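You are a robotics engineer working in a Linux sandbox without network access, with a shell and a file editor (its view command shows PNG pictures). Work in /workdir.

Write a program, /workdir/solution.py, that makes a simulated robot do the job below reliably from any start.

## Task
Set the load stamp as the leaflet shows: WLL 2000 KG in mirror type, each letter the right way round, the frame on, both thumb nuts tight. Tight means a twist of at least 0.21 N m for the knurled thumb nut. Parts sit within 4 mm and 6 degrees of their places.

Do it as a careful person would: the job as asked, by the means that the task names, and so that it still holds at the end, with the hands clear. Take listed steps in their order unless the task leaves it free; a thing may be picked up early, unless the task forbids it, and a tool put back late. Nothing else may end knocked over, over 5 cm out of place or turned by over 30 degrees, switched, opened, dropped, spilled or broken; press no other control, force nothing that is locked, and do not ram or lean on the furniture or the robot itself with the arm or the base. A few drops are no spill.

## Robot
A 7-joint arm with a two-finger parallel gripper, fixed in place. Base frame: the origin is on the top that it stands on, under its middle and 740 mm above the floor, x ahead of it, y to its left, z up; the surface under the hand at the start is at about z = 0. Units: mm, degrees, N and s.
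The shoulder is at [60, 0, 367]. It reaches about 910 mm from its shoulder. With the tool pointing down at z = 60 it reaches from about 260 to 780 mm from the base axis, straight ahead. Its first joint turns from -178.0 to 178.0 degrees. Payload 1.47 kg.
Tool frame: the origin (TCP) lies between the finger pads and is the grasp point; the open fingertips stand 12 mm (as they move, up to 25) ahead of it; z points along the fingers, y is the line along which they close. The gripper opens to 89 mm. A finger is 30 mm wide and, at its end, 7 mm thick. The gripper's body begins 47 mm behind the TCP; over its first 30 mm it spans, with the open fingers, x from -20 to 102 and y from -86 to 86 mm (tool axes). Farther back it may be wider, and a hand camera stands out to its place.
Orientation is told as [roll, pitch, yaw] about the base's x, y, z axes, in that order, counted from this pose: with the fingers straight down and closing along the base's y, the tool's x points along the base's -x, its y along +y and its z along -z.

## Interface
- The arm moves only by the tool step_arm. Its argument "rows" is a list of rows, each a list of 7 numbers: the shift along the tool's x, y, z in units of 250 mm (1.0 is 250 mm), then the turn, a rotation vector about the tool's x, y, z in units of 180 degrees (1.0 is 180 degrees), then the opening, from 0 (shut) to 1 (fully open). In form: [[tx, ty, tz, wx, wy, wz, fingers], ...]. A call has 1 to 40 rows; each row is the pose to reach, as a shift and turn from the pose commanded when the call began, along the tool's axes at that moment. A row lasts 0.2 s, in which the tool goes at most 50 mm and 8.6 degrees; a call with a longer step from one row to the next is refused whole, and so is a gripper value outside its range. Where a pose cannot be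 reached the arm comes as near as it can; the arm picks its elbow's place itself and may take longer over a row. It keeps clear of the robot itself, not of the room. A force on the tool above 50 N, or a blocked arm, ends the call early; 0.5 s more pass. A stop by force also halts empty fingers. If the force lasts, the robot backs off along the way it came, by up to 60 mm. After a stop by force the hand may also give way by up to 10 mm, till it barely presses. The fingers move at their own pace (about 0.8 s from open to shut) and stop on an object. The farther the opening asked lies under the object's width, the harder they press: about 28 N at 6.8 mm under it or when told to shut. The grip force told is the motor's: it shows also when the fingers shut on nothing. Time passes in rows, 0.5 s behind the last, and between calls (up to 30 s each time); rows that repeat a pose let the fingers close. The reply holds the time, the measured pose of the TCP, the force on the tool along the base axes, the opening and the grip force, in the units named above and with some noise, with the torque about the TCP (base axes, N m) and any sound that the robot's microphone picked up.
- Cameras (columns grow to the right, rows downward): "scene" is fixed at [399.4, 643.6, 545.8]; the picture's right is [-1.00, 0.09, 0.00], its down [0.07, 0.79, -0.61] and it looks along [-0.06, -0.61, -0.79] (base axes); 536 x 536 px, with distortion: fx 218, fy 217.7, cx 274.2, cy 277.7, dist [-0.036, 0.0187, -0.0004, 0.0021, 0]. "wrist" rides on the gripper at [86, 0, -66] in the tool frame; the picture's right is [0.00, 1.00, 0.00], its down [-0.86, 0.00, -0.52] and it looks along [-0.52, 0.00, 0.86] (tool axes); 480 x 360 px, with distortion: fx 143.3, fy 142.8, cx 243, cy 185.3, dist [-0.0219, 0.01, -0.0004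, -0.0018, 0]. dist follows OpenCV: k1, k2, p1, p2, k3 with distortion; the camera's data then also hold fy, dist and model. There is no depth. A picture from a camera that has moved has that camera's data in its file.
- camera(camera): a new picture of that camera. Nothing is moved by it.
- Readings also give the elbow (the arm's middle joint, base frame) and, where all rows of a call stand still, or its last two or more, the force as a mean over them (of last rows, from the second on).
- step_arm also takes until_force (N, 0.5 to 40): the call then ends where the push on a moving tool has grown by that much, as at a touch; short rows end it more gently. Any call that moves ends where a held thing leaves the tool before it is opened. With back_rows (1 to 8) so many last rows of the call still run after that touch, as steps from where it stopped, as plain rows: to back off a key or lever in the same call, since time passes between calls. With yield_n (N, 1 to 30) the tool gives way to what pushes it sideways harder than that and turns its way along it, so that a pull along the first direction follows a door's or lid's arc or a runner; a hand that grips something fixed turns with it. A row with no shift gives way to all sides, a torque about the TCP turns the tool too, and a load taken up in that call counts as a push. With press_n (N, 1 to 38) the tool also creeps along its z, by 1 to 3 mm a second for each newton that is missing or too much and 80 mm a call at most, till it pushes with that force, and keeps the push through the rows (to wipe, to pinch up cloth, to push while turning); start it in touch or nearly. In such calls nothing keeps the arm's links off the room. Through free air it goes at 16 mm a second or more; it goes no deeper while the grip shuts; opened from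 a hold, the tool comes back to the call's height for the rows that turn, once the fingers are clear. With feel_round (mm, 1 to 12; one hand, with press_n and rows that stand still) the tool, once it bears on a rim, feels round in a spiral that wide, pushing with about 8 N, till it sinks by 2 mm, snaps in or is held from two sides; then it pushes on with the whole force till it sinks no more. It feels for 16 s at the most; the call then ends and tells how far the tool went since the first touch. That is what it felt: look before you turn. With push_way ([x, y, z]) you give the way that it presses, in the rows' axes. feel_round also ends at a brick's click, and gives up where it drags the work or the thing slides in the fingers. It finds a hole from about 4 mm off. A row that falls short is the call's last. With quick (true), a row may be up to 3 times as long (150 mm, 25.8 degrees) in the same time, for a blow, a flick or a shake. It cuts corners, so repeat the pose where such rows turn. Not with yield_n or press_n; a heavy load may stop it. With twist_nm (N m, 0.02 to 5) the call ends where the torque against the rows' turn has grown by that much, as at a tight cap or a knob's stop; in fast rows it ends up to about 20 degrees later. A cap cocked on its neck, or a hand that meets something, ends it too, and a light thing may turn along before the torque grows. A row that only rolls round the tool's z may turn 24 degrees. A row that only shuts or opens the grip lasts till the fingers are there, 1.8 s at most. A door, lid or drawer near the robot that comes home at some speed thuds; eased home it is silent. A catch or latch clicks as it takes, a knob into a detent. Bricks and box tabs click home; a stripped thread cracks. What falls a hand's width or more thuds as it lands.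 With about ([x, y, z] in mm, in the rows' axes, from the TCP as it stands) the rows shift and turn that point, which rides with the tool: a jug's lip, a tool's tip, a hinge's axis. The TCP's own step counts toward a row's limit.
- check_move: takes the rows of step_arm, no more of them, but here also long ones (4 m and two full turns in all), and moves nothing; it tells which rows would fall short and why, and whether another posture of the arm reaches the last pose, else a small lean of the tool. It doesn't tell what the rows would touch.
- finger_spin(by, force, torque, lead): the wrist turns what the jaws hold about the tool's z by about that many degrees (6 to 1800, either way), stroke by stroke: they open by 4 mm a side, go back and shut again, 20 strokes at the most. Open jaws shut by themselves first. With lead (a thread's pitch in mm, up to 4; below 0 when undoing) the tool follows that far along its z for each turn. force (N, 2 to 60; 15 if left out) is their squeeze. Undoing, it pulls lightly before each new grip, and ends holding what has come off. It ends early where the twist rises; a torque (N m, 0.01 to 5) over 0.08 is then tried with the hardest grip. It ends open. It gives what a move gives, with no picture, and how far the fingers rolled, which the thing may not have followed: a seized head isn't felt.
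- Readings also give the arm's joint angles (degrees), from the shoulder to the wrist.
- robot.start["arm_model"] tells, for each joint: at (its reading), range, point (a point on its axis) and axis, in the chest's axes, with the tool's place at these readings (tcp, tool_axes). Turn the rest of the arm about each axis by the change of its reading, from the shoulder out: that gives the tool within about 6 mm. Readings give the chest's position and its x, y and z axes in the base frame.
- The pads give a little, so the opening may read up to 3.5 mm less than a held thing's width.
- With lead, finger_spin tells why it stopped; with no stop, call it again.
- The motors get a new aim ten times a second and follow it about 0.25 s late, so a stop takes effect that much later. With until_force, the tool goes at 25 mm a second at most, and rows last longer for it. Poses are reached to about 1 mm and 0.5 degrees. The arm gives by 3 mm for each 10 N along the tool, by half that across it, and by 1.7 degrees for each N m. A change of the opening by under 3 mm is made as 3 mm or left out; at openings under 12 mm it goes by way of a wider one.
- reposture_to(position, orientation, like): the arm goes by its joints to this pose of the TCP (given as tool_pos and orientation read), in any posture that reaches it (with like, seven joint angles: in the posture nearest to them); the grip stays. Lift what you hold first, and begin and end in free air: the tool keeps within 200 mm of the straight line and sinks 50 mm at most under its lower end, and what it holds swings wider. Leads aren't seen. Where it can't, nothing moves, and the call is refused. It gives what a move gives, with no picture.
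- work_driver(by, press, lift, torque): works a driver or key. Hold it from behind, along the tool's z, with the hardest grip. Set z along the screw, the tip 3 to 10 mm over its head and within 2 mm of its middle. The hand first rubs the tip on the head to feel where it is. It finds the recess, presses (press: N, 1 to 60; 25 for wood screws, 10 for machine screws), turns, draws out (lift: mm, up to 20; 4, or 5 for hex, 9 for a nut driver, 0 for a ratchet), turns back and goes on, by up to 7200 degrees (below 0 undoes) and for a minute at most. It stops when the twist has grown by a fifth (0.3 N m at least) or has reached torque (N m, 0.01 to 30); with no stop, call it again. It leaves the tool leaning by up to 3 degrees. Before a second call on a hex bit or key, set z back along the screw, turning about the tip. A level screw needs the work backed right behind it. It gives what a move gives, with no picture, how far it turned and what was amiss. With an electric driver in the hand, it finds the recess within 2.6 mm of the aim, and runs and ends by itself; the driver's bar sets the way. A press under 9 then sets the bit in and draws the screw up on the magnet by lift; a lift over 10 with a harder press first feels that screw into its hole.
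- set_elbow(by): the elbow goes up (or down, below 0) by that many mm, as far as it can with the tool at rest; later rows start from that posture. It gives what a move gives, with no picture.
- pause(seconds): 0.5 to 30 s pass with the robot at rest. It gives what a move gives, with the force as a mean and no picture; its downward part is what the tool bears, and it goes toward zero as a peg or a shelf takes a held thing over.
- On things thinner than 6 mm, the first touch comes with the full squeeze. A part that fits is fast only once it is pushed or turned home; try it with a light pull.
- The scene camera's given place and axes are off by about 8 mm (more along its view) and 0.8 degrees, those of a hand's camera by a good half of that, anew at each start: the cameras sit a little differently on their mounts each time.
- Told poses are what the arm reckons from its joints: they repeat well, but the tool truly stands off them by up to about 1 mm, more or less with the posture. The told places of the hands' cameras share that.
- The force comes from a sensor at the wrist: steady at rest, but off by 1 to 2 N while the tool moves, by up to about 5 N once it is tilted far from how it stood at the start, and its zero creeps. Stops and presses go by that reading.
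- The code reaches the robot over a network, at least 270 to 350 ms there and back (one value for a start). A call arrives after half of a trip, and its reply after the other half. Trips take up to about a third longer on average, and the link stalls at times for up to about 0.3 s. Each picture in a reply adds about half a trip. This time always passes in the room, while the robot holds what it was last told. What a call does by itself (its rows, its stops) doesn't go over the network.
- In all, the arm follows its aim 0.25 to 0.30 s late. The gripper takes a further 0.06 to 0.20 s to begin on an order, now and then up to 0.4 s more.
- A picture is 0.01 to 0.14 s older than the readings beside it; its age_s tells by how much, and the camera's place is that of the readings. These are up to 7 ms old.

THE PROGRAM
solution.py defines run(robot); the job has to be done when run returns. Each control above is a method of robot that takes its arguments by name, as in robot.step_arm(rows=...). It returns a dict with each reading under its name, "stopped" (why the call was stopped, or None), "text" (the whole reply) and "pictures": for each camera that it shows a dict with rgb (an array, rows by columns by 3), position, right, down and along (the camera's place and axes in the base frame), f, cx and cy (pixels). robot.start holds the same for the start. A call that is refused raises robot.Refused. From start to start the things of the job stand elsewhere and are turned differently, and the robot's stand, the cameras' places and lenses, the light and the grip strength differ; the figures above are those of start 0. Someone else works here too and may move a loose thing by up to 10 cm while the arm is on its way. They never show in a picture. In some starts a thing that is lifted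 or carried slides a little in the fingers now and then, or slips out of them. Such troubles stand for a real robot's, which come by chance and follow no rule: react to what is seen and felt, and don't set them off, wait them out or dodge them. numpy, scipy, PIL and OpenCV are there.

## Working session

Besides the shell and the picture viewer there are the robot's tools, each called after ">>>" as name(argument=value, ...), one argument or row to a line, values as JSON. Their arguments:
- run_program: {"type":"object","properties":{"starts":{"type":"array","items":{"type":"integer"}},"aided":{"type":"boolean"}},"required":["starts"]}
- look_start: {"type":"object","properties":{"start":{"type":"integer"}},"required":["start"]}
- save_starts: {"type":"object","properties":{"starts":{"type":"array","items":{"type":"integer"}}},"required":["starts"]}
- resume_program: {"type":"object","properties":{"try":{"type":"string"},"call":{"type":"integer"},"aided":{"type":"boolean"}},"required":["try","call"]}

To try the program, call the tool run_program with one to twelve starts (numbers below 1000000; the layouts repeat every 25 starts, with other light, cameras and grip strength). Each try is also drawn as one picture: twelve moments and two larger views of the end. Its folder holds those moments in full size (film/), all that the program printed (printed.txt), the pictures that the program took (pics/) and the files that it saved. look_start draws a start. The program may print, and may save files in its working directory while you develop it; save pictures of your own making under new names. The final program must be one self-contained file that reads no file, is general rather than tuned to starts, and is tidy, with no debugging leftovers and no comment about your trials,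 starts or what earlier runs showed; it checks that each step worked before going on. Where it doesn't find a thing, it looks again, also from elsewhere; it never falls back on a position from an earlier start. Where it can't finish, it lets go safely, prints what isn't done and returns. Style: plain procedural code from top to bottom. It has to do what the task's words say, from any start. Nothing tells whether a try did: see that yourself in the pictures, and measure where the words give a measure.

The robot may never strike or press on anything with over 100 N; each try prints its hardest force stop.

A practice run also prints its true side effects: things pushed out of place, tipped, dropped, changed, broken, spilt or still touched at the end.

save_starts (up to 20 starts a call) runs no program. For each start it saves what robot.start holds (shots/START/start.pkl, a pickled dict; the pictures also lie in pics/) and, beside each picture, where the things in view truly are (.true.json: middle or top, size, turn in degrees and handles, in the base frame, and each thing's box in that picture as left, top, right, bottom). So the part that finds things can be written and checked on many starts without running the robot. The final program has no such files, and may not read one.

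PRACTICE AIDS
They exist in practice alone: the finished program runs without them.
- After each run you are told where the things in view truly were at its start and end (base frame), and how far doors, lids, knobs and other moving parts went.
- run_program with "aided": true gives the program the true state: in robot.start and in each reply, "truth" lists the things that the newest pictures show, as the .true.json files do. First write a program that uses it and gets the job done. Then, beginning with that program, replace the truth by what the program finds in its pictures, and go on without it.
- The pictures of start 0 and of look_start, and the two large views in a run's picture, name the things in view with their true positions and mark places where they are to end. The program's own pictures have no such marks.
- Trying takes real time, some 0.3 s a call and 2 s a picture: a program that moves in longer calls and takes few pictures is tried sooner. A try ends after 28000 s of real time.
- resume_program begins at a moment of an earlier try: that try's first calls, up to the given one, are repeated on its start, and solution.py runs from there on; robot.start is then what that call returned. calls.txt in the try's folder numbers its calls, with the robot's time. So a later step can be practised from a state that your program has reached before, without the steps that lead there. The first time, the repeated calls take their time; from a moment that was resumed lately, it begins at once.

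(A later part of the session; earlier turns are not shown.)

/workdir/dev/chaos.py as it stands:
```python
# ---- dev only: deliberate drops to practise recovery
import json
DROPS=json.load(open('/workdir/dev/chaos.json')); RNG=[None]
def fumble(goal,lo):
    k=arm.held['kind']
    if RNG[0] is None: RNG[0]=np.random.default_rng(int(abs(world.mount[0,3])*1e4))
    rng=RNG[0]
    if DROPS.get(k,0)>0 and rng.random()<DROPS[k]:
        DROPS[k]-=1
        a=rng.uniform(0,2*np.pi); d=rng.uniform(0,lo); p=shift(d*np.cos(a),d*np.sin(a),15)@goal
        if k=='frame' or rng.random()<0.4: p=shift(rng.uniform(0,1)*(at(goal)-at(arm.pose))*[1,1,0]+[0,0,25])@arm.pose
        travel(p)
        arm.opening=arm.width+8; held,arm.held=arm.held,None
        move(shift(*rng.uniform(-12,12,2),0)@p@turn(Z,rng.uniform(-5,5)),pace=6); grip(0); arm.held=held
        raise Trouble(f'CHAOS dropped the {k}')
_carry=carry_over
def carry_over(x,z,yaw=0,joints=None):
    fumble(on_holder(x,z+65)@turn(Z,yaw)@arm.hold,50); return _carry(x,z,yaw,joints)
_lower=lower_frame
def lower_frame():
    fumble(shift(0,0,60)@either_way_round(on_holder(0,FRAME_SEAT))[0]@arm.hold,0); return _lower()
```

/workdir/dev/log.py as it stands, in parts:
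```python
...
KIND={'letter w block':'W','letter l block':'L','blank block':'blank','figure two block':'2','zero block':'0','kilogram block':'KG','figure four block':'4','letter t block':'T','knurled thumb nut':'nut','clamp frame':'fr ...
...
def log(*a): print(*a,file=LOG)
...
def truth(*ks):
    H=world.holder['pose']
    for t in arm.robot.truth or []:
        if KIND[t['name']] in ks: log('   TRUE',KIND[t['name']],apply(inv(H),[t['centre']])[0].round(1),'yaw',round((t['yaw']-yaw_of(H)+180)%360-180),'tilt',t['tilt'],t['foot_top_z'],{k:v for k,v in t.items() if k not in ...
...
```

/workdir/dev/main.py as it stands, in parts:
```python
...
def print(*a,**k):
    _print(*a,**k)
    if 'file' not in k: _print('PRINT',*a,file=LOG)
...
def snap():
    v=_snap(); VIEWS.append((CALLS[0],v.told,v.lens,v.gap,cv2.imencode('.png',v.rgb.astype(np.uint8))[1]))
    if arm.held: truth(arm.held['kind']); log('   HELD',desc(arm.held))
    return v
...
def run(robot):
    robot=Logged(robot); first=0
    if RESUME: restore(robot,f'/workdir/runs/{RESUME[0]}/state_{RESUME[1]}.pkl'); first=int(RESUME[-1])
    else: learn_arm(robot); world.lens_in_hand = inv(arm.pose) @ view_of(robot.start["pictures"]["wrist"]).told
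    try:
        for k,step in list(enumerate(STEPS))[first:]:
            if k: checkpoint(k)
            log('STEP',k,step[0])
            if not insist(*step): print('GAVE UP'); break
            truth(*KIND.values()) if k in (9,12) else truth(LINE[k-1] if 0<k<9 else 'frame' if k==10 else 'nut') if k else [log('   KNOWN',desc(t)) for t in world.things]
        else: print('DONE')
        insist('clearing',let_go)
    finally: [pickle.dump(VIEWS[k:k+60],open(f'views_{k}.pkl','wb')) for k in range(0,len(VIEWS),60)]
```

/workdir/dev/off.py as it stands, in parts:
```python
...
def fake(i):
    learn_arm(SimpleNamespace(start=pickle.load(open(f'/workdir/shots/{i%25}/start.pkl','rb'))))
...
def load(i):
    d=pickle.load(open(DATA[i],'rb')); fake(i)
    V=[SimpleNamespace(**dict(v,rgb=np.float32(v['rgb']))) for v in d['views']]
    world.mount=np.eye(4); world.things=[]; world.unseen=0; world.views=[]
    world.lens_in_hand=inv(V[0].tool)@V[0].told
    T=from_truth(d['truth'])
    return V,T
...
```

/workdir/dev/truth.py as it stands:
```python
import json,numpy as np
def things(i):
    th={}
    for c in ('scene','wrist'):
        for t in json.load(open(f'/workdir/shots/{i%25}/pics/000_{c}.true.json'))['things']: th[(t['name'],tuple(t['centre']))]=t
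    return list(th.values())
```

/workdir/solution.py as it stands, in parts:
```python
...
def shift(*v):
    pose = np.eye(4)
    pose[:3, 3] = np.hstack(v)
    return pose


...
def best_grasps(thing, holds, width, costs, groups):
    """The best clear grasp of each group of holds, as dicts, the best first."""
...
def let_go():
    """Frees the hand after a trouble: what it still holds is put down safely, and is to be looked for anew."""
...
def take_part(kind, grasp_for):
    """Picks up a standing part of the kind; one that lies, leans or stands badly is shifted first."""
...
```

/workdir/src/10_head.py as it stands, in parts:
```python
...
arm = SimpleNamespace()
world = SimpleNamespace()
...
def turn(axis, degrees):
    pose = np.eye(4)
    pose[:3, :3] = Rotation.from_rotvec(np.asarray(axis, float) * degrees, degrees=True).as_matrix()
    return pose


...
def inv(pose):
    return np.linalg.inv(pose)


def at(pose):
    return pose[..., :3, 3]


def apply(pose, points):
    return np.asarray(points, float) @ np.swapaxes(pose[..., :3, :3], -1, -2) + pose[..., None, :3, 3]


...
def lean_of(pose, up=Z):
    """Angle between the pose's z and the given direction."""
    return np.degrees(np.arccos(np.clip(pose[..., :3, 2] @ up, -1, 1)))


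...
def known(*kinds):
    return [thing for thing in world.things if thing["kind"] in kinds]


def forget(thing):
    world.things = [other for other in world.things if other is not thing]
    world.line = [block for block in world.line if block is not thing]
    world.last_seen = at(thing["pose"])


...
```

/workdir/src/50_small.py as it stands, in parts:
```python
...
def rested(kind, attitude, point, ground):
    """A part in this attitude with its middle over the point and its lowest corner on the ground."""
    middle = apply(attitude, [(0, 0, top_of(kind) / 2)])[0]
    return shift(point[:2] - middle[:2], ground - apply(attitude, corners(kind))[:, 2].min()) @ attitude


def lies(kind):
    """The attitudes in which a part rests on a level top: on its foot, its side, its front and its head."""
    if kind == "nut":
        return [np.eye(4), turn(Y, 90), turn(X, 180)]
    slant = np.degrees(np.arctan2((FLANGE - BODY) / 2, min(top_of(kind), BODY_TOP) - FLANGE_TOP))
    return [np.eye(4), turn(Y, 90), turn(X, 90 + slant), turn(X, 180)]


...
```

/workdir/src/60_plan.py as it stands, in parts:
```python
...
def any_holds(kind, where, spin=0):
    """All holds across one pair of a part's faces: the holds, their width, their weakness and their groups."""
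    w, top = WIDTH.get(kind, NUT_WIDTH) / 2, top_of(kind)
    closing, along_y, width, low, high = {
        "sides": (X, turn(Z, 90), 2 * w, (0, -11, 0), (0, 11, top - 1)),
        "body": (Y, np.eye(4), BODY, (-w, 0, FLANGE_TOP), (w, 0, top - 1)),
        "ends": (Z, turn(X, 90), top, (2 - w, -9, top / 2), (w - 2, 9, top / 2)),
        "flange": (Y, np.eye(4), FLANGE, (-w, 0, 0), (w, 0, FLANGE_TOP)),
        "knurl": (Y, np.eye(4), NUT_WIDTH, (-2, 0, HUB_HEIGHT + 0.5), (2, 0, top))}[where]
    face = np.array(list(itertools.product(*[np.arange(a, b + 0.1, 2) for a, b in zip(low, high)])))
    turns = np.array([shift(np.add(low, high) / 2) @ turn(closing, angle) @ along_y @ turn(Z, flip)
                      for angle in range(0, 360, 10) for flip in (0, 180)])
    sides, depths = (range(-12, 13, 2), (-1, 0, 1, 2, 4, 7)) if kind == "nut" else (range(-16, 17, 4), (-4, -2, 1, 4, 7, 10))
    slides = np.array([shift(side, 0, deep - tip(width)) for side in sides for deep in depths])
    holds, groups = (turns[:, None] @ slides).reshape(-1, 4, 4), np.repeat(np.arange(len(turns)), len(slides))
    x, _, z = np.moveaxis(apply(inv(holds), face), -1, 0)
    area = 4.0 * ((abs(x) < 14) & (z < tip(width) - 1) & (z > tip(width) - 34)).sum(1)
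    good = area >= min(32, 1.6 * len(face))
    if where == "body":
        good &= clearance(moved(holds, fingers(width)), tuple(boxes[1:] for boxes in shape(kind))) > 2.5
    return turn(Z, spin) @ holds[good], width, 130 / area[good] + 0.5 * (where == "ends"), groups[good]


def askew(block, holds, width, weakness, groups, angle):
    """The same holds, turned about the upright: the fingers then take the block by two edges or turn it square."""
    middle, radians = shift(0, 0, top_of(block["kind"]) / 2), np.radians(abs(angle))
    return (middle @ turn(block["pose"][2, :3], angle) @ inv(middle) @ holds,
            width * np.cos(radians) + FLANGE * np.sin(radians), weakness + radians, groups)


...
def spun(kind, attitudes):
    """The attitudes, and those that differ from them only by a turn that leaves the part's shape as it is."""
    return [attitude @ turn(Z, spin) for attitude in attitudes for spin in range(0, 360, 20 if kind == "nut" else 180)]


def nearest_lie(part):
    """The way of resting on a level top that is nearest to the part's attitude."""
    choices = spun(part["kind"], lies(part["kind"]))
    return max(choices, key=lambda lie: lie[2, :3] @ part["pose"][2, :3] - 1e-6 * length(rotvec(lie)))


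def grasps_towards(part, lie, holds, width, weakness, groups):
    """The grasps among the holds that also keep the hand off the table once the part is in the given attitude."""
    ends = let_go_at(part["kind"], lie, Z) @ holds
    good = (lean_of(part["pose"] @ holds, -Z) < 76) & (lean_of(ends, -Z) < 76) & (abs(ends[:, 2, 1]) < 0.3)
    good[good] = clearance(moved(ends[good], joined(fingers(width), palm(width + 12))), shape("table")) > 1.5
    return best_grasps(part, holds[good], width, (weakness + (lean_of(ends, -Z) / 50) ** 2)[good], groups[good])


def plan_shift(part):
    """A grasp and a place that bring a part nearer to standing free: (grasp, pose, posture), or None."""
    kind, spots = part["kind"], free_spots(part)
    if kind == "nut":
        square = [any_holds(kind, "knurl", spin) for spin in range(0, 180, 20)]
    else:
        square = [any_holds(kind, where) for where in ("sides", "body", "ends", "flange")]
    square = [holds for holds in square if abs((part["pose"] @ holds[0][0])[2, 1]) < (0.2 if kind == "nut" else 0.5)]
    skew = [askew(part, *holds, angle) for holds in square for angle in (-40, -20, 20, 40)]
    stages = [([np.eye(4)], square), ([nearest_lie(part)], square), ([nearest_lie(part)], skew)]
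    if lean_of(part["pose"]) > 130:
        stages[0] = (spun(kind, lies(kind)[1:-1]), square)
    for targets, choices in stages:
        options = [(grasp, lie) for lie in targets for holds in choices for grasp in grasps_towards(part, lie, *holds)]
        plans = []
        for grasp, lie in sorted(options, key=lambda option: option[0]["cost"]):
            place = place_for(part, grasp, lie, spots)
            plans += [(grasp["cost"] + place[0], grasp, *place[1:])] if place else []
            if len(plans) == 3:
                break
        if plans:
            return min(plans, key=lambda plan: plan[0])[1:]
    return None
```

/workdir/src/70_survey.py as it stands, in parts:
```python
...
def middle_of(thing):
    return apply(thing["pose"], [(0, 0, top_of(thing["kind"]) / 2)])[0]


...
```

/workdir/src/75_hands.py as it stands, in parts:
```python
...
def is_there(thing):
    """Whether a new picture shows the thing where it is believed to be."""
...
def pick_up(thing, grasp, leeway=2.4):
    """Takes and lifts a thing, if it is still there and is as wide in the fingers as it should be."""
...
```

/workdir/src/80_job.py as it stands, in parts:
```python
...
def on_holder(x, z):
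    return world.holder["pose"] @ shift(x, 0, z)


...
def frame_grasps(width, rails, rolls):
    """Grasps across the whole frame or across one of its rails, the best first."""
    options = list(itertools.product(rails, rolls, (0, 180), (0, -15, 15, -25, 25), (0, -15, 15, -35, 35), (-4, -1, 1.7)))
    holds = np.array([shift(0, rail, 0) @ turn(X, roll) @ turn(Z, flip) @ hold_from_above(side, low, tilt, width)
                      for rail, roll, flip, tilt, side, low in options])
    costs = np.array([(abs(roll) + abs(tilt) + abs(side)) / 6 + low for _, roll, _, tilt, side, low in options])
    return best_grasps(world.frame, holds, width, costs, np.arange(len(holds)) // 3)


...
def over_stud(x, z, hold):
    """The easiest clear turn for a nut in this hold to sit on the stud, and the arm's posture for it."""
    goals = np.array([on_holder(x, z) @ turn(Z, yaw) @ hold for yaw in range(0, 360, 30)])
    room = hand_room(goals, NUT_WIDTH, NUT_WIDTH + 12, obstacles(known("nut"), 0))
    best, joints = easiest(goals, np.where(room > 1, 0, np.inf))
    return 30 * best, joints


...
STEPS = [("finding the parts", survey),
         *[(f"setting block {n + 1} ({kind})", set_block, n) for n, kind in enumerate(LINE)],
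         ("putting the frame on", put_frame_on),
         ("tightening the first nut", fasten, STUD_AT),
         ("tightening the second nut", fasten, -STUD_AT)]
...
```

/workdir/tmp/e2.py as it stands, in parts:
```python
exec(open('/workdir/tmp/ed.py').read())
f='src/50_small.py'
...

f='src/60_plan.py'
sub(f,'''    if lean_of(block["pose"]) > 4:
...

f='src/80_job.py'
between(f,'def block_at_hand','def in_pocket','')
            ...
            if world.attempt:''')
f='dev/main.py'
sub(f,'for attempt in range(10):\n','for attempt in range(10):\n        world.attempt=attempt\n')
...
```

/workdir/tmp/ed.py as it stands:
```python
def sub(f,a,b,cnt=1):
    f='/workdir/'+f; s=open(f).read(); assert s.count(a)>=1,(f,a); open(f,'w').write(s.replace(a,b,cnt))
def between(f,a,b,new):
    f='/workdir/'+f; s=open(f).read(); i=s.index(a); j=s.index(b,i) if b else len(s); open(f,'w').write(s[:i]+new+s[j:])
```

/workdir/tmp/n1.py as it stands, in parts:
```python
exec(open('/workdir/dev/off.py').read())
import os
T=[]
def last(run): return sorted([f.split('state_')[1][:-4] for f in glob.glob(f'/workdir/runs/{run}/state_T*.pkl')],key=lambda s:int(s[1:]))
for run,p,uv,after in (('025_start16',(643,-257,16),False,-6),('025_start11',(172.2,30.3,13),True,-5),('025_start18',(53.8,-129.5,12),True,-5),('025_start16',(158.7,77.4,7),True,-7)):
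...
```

```bash
cd /workdir && python3 - <<'E'
exec(open('/workdir/tmp/ed.py').read())
f='src/60_plan.py'
between(f,'    if kind == "nut":\n        square =','    for targets, choices in stages','''    if kind == "nut":  # it settles by itself from 20 degrees off its hub and from 10 degrees off its rim
        square = [any_holds(kind, "knurl", spin) for spin in range(0, 180, 20)]
        slope, upright, halfway = 0.2, spun(kind, [turn(Y, 20)]), spun(kind, [turn(Y, 100)])
    else:
        square = [any_holds(kind, where) for where in ("sides", "body", "ends", "flange")]
        slope, upright, halfway = 0.5, [np.eye(4)], spun(kind, lies(kind)[1:3])
    square = [holds for holds in square if abs((part["pose"] @ holds[0][0])[2, 1]) < slope]
    skew = [askew(part, *holds, angle) for holds in square for angle in (-40, -20, 20, 40)]
    stages = [(halfway if lean_of(part["pose"]) > 130 else upright, square),
              ([nearest_lie(part)], square), ([nearest_lie(part)], skew)]
''')
sub(f,'(lean_of(ends, -Z) < 76) & (abs(ends[:, 2, 1]) < 0.3)','(lean_of(ends, -Z) < 81) & (abs(ends[:, 2, 1]) < 0.2)')
sub(f,'range(-12, 13, 2), (-1, 0, 1, 2, 4, 7)','range(-12, 13, 2), (0, 1, 2.5, 5, 8)')
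E
cat > tmp/n6.py <<'E'
exec(open('/workdir/dev/off.py').read())
rng=np.random.default_rng(0)
for run in sorted(glob.glob('/workdir/runs/02[125]_start*/state_10.pkl')):
    run=run.split('/')[-2]; fake(int(run.split('start')[1])); w,a=pickle.load(open(f'/workdir/runs/{run}/state_10.pkl','rb')); vars(world).update(w); vars(arm).update(a); arm.reply={'opening':40}; world.used=[]; world.line=[]
    forget(world.frame); b=known('nut')[0]; b['pose']=rested('nut',turn(Z,rng.uniform(0,360))@turn(X,180),at(b['pose']),0); out=[]; t0=time.time()
    for k in range(6):
        if lean_of(b['pose'])<25: break
        r=plan_shift(b)
        out.append(r and f"c{r[0]['cost']:.0f} {apply(inv(r[0]['hold']),[(0,0,8.5)])[0,::2].round()} {lean_of(b['pose']@r[0]['hold'],-Z):.0f}>{lean_of(r[1]@r[0]['hold'],-Z):.0f} L{lean_of(r[1]):.0f}")
        if not r: break
        b['pose']=r[1]; lie=nearest_lie(b); b['pose']=rested('nut',turn(Z,np.degrees(np.arctan2(*r[1][1::-1,2])))@turn(Y,round(lean_of(lie))),middle_of(b),0); world.used.append(at(r[1]))
    print(run,' | '.join(map(str,out)),round(time.time()-t0))
E
python3 tmp/n6.py
```

```text
021_start0 c7 [ 0. 24.] 0>80 L100 | c4 [-10.  20.] 50>20 L20 7
021_start12 c7 [-2. 24.] 0>80 L100 | c3 [ 6. 20.] 10>10 L90 | c3 [-10.  20.] 50>20 L20 8
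021_start3 c7 [-8. 24.] 0>80 L100 | c3 [-10.  20.] 50>20 L20 7
021_start8 c7 [ 0. 24.] 0>80 L100 | c4 [-10.  20.] 50>20 L20 6
022_start10 c7 [ 0. 24.] 0>80 L100 | c3 [-10.  17.] 70>0 L20 6
022_start13 c7 [-12.  25.] 50>30 L100 | c3 [-10.  20.] 50>20 L20 7
022_start2 c7 [ 0. 24.] 0>80 L100 | c4 [-10.  17.] 60>10 L20 7
022_start4 c7 [ 0. 24.] 0>80 L100 | c4 [-2. 20.] 10>60 L20 7
022_start5 c7 [ 0. 24.] 0>80 L100 | c4 [-10.  20.] 50>20 L20 7
022_start6 c7 [-12.  25.] 50>30 L100 | c4 [-8. 23.] 40>30 L20 7
022_start7 c7 [-2. 24.] 0>80 L100 | c4 [-10.  17.] 60>10 L20 7
025_start1 c8 [-12.  25.] 50>30 L100 | c3 [-10.  20.] 50>20 L20 7
025_start11 c7 [ 0. 24.] 0>80 L100 | c4 [-10.  20.] 50>20 L20 6
025_start14 c7 [ 0. 24.] 0>80 L100 | c4 [-10.  20.] 50>20 L20 6
025_start16 c8 [-12.  25.] 50>30 L100 | c4 [-8. 23.] 40>30 L20 7
025_start17 c7 [12. 25.] 40>40 L100 | c3 [-10.  20.] 50>20 L20 7
025_start18 c7 [12. 25.] 40>40 L100 | c3 [-10.  20.] 50>20 L20 7
025_start19 c7 [ 0. 24.] 0>80 L100 | c4 [-10.  20.] 50>20 L20 6
```

```bash
cd /workdir && python3 - <<'E'
exec(open('/workdir/tmp/ed.py').read())
f='src/80_job.py'
sub(f,'''    """Grasps across the whole frame or across one of its rails, the best first."""''','''    """Grasps across the whole frame or across one of its rails, the best first. The tips may go right down to the table."""''')
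sub(f,'''    return best_grasps(world.frame, holds, width, costs, np.arange(len(holds)) // 3)''','''    grasps = best_grasps(world.frame, holds, width, costs, np.arange(len(holds)) // 3)
    return [dict(grasp, hold=grasp["hold"] @ shift(0, 0, 1.7)) for grasp in grasps]''')
f='dev/chaos.py'
sub(f,"DROPS=json.load(open('/workdir/dev/chaos.json'))","import os\nNUM=int(os.getcwd().split('start')[-1]) if 'start' in os.getcwd() else 0\nDROPS=json.load(open('/workdir/dev/chaos.json')).get(str(NUM//1000),{})")
sub(f,"@arm.hold,50)","@arm.hold,30)")
open('dev/chaos.py','a').write('''def toss():
    take_part('nut',nut_grasp); log('UPRIGHT NUT TAKEN'); snap(); DROPS['nut']=1
    try: fumble(on_holder(RNG[0].uniform(-140,140) if RNG[0] else 100,90)@turn(Z,over_stud(129,35,arm.hold)[0])@arm.hold,40)
    except Trouble: let_go()
if DROPS.get('toss'): STEPS=STEPS[:1]+[('toss',toss)]*DROPS['toss']
''')
sub('dev/main.py',"truth(*KIND.values()) if k in (9,12)","truth(*KIND.values()) if k in (9,12) and step[0]!='toss'")
E
echo '{"1":{"toss":8},"2":{"W":1,"L":2,"blank":1,"2":1,"0":2,"KG":1,"nut":2,"frame":1}}' > dev/chaos.json; cat dev/resume.txt; ./build.sh dev/log.py dev/chaos.py dev/main.py; python3 -m pyflakes solution.py 2>/dev/null | head
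```

```text
1911 solution.py
```

>>> run_program(
  starts=[1018,1016,2020,2022],
  aided=true,
)

```text
start 1018: the program ran to its end; ended at 584 s after 244 calls; force stops 0; side effects: none; picture: runs/026_start1018/film.png
truly, at the start (base frame, mm): letter w block middle [518.0, 145.0, 15.0], turned 105.0 degrees; letter l block middle [523.0, 318.0, 15.0], turned -18.0 degrees; letter l block middle [436.0, 32.0, 24.0], turned 142.0 degrees; blank block middle [452.0, 612.0, 20.0], turned 14.0 degrees; figure two block middle [386.0, 681.0, 24.0], turned -160.0 degrees; zero block middle [272.0, -33.0, 24.0], turned -125.0 degrees; zero block middle [293.0, 668.0, 24.0], turned -16.0 degrees; zero block middle [335.0, -80.0, 10.0], turned 96.0 degrees; kilogram block middle [424.0, -124.0, 15.0], turned -12.0 degrees; clamp frame middle [202.0, 341.0, 24.0], turned -103.0 degrees; knurled thumb nut middle [298.0, 432.0, 7.0], turned -152.0 degrees; knurled thumb nut middle [427.0, 216.0, 7.0], turned -132.0 degrees; type board middle [345.0, 33.0, 11.0], turned -100.0 degrees; letter t block middle [393.0, -15.0, 24.0], turned -105.0 degrees; type holder middle [405.0, 295.0, 22.0], turned -95.0 degrees; frame rest middle [202.0, 341.0, 11.0], turned -103.0 degrees
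truly, at the end (base frame, mm): letter w block middle [518.0, 145.0, 15.0], turned 105.0 degrees; letter l block middle [523.0, 318.0, 15.0], turned -18.0 degrees; blank block middle [452.0, 612.0, 20.0], turned 14.0 degrees; figure two block middle [386.0, 681.0, 24.0], turned -160.0 degrees; zero block middle [272.0, -33.0, 24.0], turned -125.0 degrees; zero block middle [293.0, 668.0, 24.0], turned -16.0 degrees; zero block middle [258.0, -93.0, 10.0], turned 95.0 degrees; kilogram block middle [424.0, -124.0, 15.0], turned -12.0 degrees; clamp frame middle [202.0, 341.0, 24.0], turned -103.0 degrees; knurled thumb nut middle [332.0, 227.0, 29.0], turned 176.0 degrees; knurled thumb nut middle [403.0, 329.0, 7.0], turned -177.0 degrees; type holder middle [405.0, 295.0, 22.0], turned -95.0 degrees; type board middle [345.0, 33.0, 11.0], turned -100.0 degrees; leaflet middle [661.0, 224.0, 133.0], turned -94.0 degrees; frame rest middle [202.0, 341.0, 11.0], turned -103.0 degrees; letter t block middle [393.0, -15.0, 24.0], turned -105.0 degrees
Trouble in toss: the fingers cannot get at the nut.
Trouble in toss: the fingers cannot get at the nut.
Trouble in toss: the fingers cannot get at the nut.
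Trouble in toss: the fingers cannot get at the nut.
Trouble in toss: the fingers cannot get at the nut.
Trouble in toss: the fingers cannot get at the nut.
Trouble in toss: the fingers cannot get at the nut.
GAVE UP

start 1016: the program ran to its end; ended at 1201 s after 613 calls; force stops 0; side effects: none; picture: runs/026_start1016/film.png
truly, at the start (base frame, mm): letter w block middle [272.0, 205.0, 15.0], turned 145.0 degrees; letter l block middle [642.0, -186.0, 15.0], turned -94.0 degrees; letter l block middle [249.0, 144.0, 8.0], turned 140.0 degrees; blank block middle [654.0, -273.0, 20.0], turned 68.0 degrees; figure two block middle [766.0, -255.0, 15.0], turned 109.0 degrees; zero block middle [364.0, 160.0, 24.0], turned 152.0 degrees; zero block middle [513.0, -489.0, 15.0], turned 114.0 degrees; zero block middle [341.0, 92.0, 24.0], turned -39.0 degrees; kilogram block middle [385.0, -252.0, 15.0], turned -139.0 degrees; clamp frame middle [651.0, 6.0, 24.0], turned 138.0 degrees; knurled thumb nut middle [456.0, -330.0, 7.0], turned 73.0 degrees; knurled thumb nut middle [337.0, -192.0, 7.0], turned 154.0 degrees; type board middle [330.0, 71.0, 11.0], turned 130.0 degrees; letter t block middle [262.0, 66.0, 24.0], turned 124.0 degrees; frame rest middle [651.0, 6.0, 11.0], turned 138.0 degrees
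truly, at the end (base frame, mm): letter w block middle [310.0, 273.0, 15.0], turned 149.0 degrees; letter l block middle [642.0, -186.0, 15.0], turned -94.0 degrees; letter l block middle [249.0, 144.0, 8.0], turned 140.0 degrees; blank block middle [654.0, -273.0, 20.0], turned 68.0 degrees; figure two block middle [766.0, -255.0, 15.0], turned 109.0 degrees; zero block middle [513.0, -489.0, 15.0], turned 114.0 degrees; zero block middle [341.0, 92.0, 24.0], turned -39.0 degrees; kilogram block middle [385.0, -252.0, 15.0], turned -139.0 degrees; clamp frame middle [651.0, 6.0, 24.0], turned 138.0 degrees; knurled thumb nut middle [587.0, -79.0, 7.0], turned -137.0 degrees; knurled thumb nut middle [467.0, -99.0, 22.0], turned 145.0 degrees; type holder middle [459.0, -165.0, 22.0], turned 132.0 degrees; figure four block middle [571.0, -373.0, 24.0], turned 139.0 degrees; frame rest middle [651.0, 6.0, 11.0], turned 138.0 degrees; type board middle [639.0, -366.0, 11.0], turned 132.0 degrees; leaflet middle [290.0, -359.0, 133.0], turned 132.0 degrees
Trouble in toss: the fingers did not close on the nut.
Trouble in toss: the fingers did not close on the nut.
Trouble in toss: the fingers did not close on the nut.
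DONE

start 2020: the program ran to its end; ended at 2951 s after 1199 calls; force stops 0; side effects: none; picture: runs/026_start2020/film.png
truly, at the start (base frame, mm): letter w block middle [385.0, 93.0, 24.0], turned 103.0 degrees; letter l block middle [266.0, 312.0, 15.0], turned -24.0 degrees; letter l block middle [497.0, 94.0, 15.0], turned -97.0 degrees; blank block middle [392.0, 724.0, 6.0], turned -50.0 degrees; figure two block middle [260.0, 649.0, 9.0], turned 172.0 degrees; zero block middle [330.0, 73.0, 24.0], turned -38.0 degrees; zero block middle [206.0, 562.0, 15.0], turned -117.0 degrees; zero block middle [210.0, -58.0, 24.0], turned 7.0 degrees; kilogram block middle [261.0, 371.0, 15.0], turned -107.0 degrees; clamp frame middle [148.0, 350.0, 24.0], turned -97.0 degrees; knurled thumb nut middle [533.0, 437.0, 7.0], turned -136.0 degrees; knurled thumb nut middle [497.0, 262.0, 7.0], turned -109.0 degrees; leaflet middle [665.0, 298.0, 133.0], turned -95.0 degrees; type holder middle [403.0, 310.0, 22.0], turned -94.0 degrees; letter t block middle [354.0, -31.0, 24.0], turned -94.0 degrees; type board middle [298.0, 7.0, 11.0], turned -88.0 degrees
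truly, at the end (base frame, mm): letter w block middle [348.0, 238.0, 30.0], turned -94.0 degrees; letter l block middle [351.0, 275.0, 30.0], turned -94.0 degrees; letter l block middle [350.0, 259.0, 30.0], turned -94.0 degrees; blank block middle [354.0, 303.0, 24.0], turned -20.0 degrees; figure two block middle [260.0, 461.0, 15.0], turned -90.0 degrees; zero block middle [330.0, 73.0, 24.0], turned -38.0 degrees; zero block middle [206.0, 562.0, 15.0], turned -117.0 degrees; zero block middle [210.0, -58.0, 24.0], turned 7.0 degrees; kilogram block middle [261.0, 371.0, 15.0], turned -107.0 degrees; clamp frame middle [148.0, 350.0, 24.0], turned -97.0 degrees; knurled thumb nut middle [533.0, 437.0, 7.0], turned -136.0 degrees; knurled thumb nut middle [497.0, 262.0, 7.0], turned -109.0 degrees; type holder middle [403.0, 310.0, 22.0], turned -94.0 degrees; type board middle [298.0, 7.0, 11.0], turned -88.0 degrees; letter t block middle [354.0, -31.0, 24.0], turned -94.0 degrees; frame rest middle [148.0, 350.0, 11.0], turned -97.0 degrees
Trouble in setting block 1 (W): CHAOS dropped the W.
Trouble in setting block 2 (L): CHAOS dropped the L.
Trouble in setting block 2 (L): CHAOS dropped the L.
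Trouble in setting block 4 (blank): CHAOS dropped the blank.
Trouble in setting block 4 (blank): no blank is to be found.
Trouble in setting block 4 (blank): no blank is to be found.
Trouble in setting block 4 (blank): the fingers cannot get at the L.
Trouble in setting block 4 (blank): the fingers cannot get at the L.
Trouble in setting block 4 (blank): the fingers cannot get at the L.
Trouble in setting block 4 (blank): the fingers cannot get at the L.
GAVE UP

start 2022: the program ran to its end; ended at 2273 s after 989 calls; force stops 0; side effects: none; picture: runs/026_start2022/film.png
truly, at the start (base frame, mm): letter w block middle [266.0, -201.0, 24.0], turned -160.0 degrees; letter l block middle [613.0, 186.0, 24.0], turned -6.0 degrees; letter l block middle [268.0, -261.0, 24.0], turned 7.0 degrees; blank block middle [675.0, 185.0, 20.0], turned 142.0 degrees; figure two block middle [554.0, 268.0, 15.0], turned 112.0 degrees; zero block middle [159.0, -322.0, 24.0], turned 155.0 degrees; zero block middle [629.0, -39.0, 10.0], turned -152.0 degrees; zero block middle [284.0, -24.0, 15.0], turned 88.0 degrees; kilogram block middle [105.0, -284.0, 24.0], turned -38.0 degrees; clamp frame middle [356.0, 162.0, 24.0], turned -123.0 degrees; knurled thumb nut middle [571.0, -114.0, 7.0], turned 143.0 degrees; knurled thumb nut middle [495.0, -187.0, 7.0], turned -166.0 degrees; leaflet middle [625.0, -260.0, 133.0], turned -136.0 degrees; letter t block middle [210.0, -300.0, 24.0], turned -117.0 degrees; type board middle [172.0, -244.0, 11.0], turned -111.0 degrees; type holder middle [450.0, -76.0, 22.0], turned -136.0 degrees
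truly, at the end (base frame, mm): letter w block middle [361.0, -93.0, 30.0], turned -136.0 degrees; letter l block middle [376.0, -78.0, 30.0], turned -136.0 degrees; letter l block middle [388.0, -67.0, 30.0], turned -136.0 degrees; blank block middle [398.0, -58.0, 26.0], turned 44.0 degrees; figure two block middle [409.0, -47.0, 30.0], turned -137.0 degrees; zero block middle [408.0, 49.0, 10.0], turned 40.0 degrees; zero block middle [456.0, -4.0, 28.0], turned 134.0 degrees; zero block middle [435.0, -23.0, 30.0], turned -138.0 degrees; kilogram block middle [105.0, -284.0, 24.0], turned -38.0 degrees; clamp frame middle [343.0, 174.0, 24.0], turned -134.0 degrees; knurled thumb nut middle [571.0, -114.0, 7.0], turned 143.0 degrees; knurled thumb nut middle [495.0, -187.0, 7.0], turned -166.0 degrees; type holder middle [450.0, -76.0, 22.0], turned -136.0 degrees; figure four block middle [670.0, 27.0, 24.0], turned -128.0 degrees; leaflet middle [625.0, -260.0, 133.0], turned -136.0 degrees; type board middle [659.0, 94.0, 11.0], turned -135.0 degrees
Trouble in setting block 1 (W): CHAOS dropped the W.
Trouble in setting block 2 (L): CHAOS dropped the L.
Trouble in setting block 2 (L): CHAOS dropped the L.
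Trouble in setting block 4 (blank): CHAOS dropped the blank.
Trouble in setting block 5 (2): CHAOS dropped the 2.
Trouble in setting block 6 (0): CHAOS dropped the 0.
Trouble in setting block 6 (0): CHAOS dropped the 0.
Trouble in setting block 6 (0): the 0 is not where it was.
Trouble in setting block 6 (0): the 0 is not where it was.
Trouble in setting block 6 (0): the 0 is not where it was.
Trouble in setting block 6 (0): the 0 is not where it was.
Trouble in setting block 6 (0): the 0 is not where it was.
GAVE UP
```

```bash
cd /workdir; cat > tmp/sm.sh <<'E'
#!/bin/bash
# sm.sh run frompattern maxlines [nth]: story of a run
n=$(grep -n "$2" /workdir/runs/$1/log.txt | sed -n "${4:-1}p" | cut -d: -f1)
tail -n +$n /workdir/runs/$1/log.txt | grep "found mid\|## inspect\|## plan_shift\|PRINT\|UPRIGHT\|grip<pick_up.*op 0.0\|## is_there.*False\|## shove" | sed 's/  */ /g; s/\[ /[/g; s/ \]/]/g; s/\. / /g; s/\.\]/]/g; s/ found mid.*//; s/ [0-9.]*s$//; s/PRINT Trouble in [^:]*:/!!/; s/## //; s/uvz//g; s/\.[0-9]//g; s/plan_shift [^>]*>/  shift/' | head -$3
E
chmod +x tmp/sm.sh; tmp/sm.sh 026_start1016 "STEP 1 " 75
```

```text
UPRIGHT NUT TAKEN
UPRIGHT NUT TAKEN
 TRUE nut [83 7 29] yaw -179 tilt 180 [22, 35]
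 inspect nut [85 7 14] -> nut [83 7 35] yaw-32 lean180 s86
   shift w28 cost7 tilt50 to [65 -99 20] yaw170 lean100 tilt30
 TRUE nut [41 -90 14] yaw 170 tilt 90 [-6, 34]
 inspect nut [66 -93 20] -> None
 TRUE nut [41 -90 14] yaw 170 tilt 90 [-6, 34]
 inspect nut [45 -88 14] -> nut [41 -97 12] yaw80 lean90 s40
   shift w28 cost3 tilt50 to [-102 109 7] yaw18 lean20 tilt20
 is_there nut [41 -97 12] yaw80 lean90 s40 False
 TRUE nut [41 -90 14] yaw 170 tilt 90 [-6, 34]
 inspect nut [42 -91 13] -> nut [41 -97 12] yaw80 lean90 s37
 TRUE nut [-100 111 7] yaw 155 tilt 0 [0, 13]
 inspect nut [-100 111 14] -> nut [-100 110 0] yaw127 lean0 s76
UPRIGHT NUT TAKEN
 TRUE nut [-128 110 7] yaw -57 tilt 0 [0, 13]
 inspect nut [-128 110 14] -> nut [-128 110 0] yaw-124 lean0 s77
UPRIGHT NUT TAKEN
 TRUE nut [-56 57 7] yaw -67 tilt 0 [0, 13]
 inspect nut [-55 58 14] -> nut [-55 57 0] yaw-34 lean0 s77
UPRIGHT NUT TAKEN
 TRUE nut [-39 17 32] yaw -74 tilt 30 [17, 47]
 TRUE nut [-29 1 22] yaw 64 tilt 0 [15, 28]
 inspect nut [-34 -1 14] -> nut [-28 0 15] yaw-161 lean0 s53
   shift w37 cost6 tilt0 to [-18 -97 5] yaw-162 lean0 tilt0
!! the fingers did not close on the nut.
 TRUE nut [-39 16 32] yaw -77 tilt 32 [17, 47]
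 TRUE nut [-28 0 22] yaw 64 tilt 0 [15, 28]
 inspect nut [-22 -1 14] -> nut [-28 0 15] yaw-55 lean0 s50
   shift w37 cost6 tilt0 to [-18 -97 5] yaw-42 lean0 tilt0
!! the fingers did not close on the nut.
 TRUE nut [-28 -1 22] yaw 66 tilt 0 [15, 28]
 inspect nut [-26 -9 14] -> nut [-27 -1 15] yaw106 lean0 s47
   shift w37 cost6 tilt0 to [-18 -97 5] yaw108 lean0 tilt0
!! the fingers did not close on the nut.
 TRUE nut [-43 12 31] yaw -78 tilt 31 [16, 47]
 TRUE nut [-26 -1 22] yaw 65 tilt 0 [15, 28]
 inspect nut [-30 -1 14] -> nut [-26 -1 15] yaw37 lean0 s57
   shift w37 cost6 tilt0 to [-18 -97 5] yaw48 lean0 tilt0
 TRUE nut [-42 -92 12] yaw -77 tilt 51 [-7, 32]
 TRUE nut [-19 -97 7] yaw 80 tilt 0 [0, 13]
 inspect nut [-18 -98 12] -> nut [-18 -97 0] yaw-53 lean0 s69
UPRIGHT NUT TAKEN
 TRUE nut [-28 -98 7] yaw -67 tilt 0 [0, 13]
 inspect nut [-28 -99 14] -> nut [-28 -98 0] yaw-142 lean0 s77
 TRUE nut [-67 -18 29] yaw 105 tilt 0 [22, 35]
 inspect nut [-66 -30 14] -> nut [-66 -19 22] yaw-143 lean0 s94
UPRIGHT NUT TAKEN
UPRIGHT NUT TAKEN
PRINT DONE
```

```bash
cd /workdir && tmp/sm.sh 026_start1018 "STEP 1 " 16; echo; tmp/sm.sh 026_start2020 "dropped the blank" 14; echo; tmp/sm.sh 026_start2022 "dropped the 0" 24
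```

```text
UPRIGHT NUT TAKEN
UPRIGHT NUT TAKEN
 TRUE nut [-33 43 7] yaw -82 tilt 180 [0, 13]
 inspect nut [-33 45 14] -> nut [-33 44 13] yaw174 lean180 s79
   shift None
!! the fingers cannot get at the nut.
   shift None
!! the fingers cannot get at the nut.
   shift None
!! the fingers cannot get at the nut.
   shift None
!! the fingers cannot get at the nut.
   shift None
!! the fingers cannot get at the nut.
   shift None
!! the fingers cannot get at the nut.

!! CHAOS dropped the blank.
 inspect block [382 -146 14] -> None
 inspect block [120 -192 14] -> None
 inspect block [107 206 14] -> None
 inspect block [137 205 14] -> None
 TRUE T [343 25 24] yaw 0 tilt 0 [9, 40]
 inspect block [344 27 22] -> T [343 25 9] yaw0 lean0 s221
 TRUE 0 [241 -5 24] yaw 56 tilt 0 [9, 40]
 inspect block [242 -6 22] -> 0 [241 -5 9] yaw56 lean0 s203
 TRUE nut [40 146 7] yaw -15 tilt 0 [0, 13]
 inspect nut [41 145 22] -> nut [41 147 0] yaw104 lean0 s77
 inspect block [21 131 22] -> None
 TRUE KG [-50 -96 15] yaw -13 tilt 0 [0, 31]
 inspect block [-49 -96 22] -> KG [-50 -96 0] yaw-14 lean0 s321

!! CHAOS dropped the 0.
!! CHAOS dropped the 0.
   shift w19 cost1 tilt20 to [135 119 0] yaw-134 lean0 tilt20
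 TRUE 0 [134 120 15] yaw -134 tilt 0 [0, 31]
 inspect block [135 120 15] -> 0 [134 120 0] yaw-134 lean0 s205
 TRUE 0 [-25 0 30] yaw -2 tilt 0 [15, 46]
 inspect block [-24 0 30] -> 0 [-25 -0 15] yaw-4 lean0 s174
 TRUE 2 [9 0 30] yaw -1 tilt 0 [15, 46]
 TRUE 0 [-25 0 30] yaw -2 tilt 0 [15, 46]
 inspect block [-8 0 30] -> 0 [-24 -0 15] yaw-1 lean0 s189
!! the 0 is not where it was.
 TRUE blank [25 1 26] yaw -180 tilt 0 [15, 37]
 TRUE 2 [9 0 30] yaw -1 tilt 0 [15, 46]
 inspect block [10 0 30] -> 2 [10 0 15] yaw-1 lean0 s141
 TRUE blank [25 1 26] yaw -180 tilt 0 [15, 37]
 TRUE 2 [9 0 30] yaw -1 tilt 0 [15, 46]
 inspect block [10 0 30] -> 2 [11 -0 15] yaw-0 lean0 s154
 TRUE 2 [9 0 30] yaw -1 tilt 0 [15, 46]
 TRUE 0 [-25 1 30] yaw -2 tilt 0 [15, 46]
 inspect block [-8 0 30] -> 0 [-25 0 15] yaw-2 lean0 s185
!! the 0 is not where it was.
 TRUE 2 [9 0 30] yaw -1 tilt 0 [15, 46]
 TRUE 0 [-25 1 30] yaw -2 tilt 0 [15, 46]
 inspect block [-8 0 30] -> 0 [-25 0 15] yaw177 lean0 s199
```

```bash
cd /workdir && wc -l src/*.py dev/*.py && cat build.sh
```

```text
   219 src/10_head.py
   226 src/20_arm.py
    82 src/30_look.py
    62 src/40_large.py
   135 src/45_edges.py
   181 src/50_small.py
   198 src/60_plan.py
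   144 src/70_survey.py
   151 src/75_hands.py
   374 src/80_job.py
    23 dev/aid.py
    61 dev/base.py
    19 dev/cam.py
    28 dev/chaos.py
    49 dev/collect.py
    65 dev/dims1.py
    37 dev/e1.py
    72 dev/e2.py
     8 dev/e3.py
    14 dev/e4.py
    50 dev/log.py
    61 dev/main.py
    54 dev/off.py
     6 dev/truth.py
  2319 total
#!/bin/bash
cd /workdir; cat src/*.py "$@" > solution.py; python3 -m py_compile solution.py && wc -l solution.py
```

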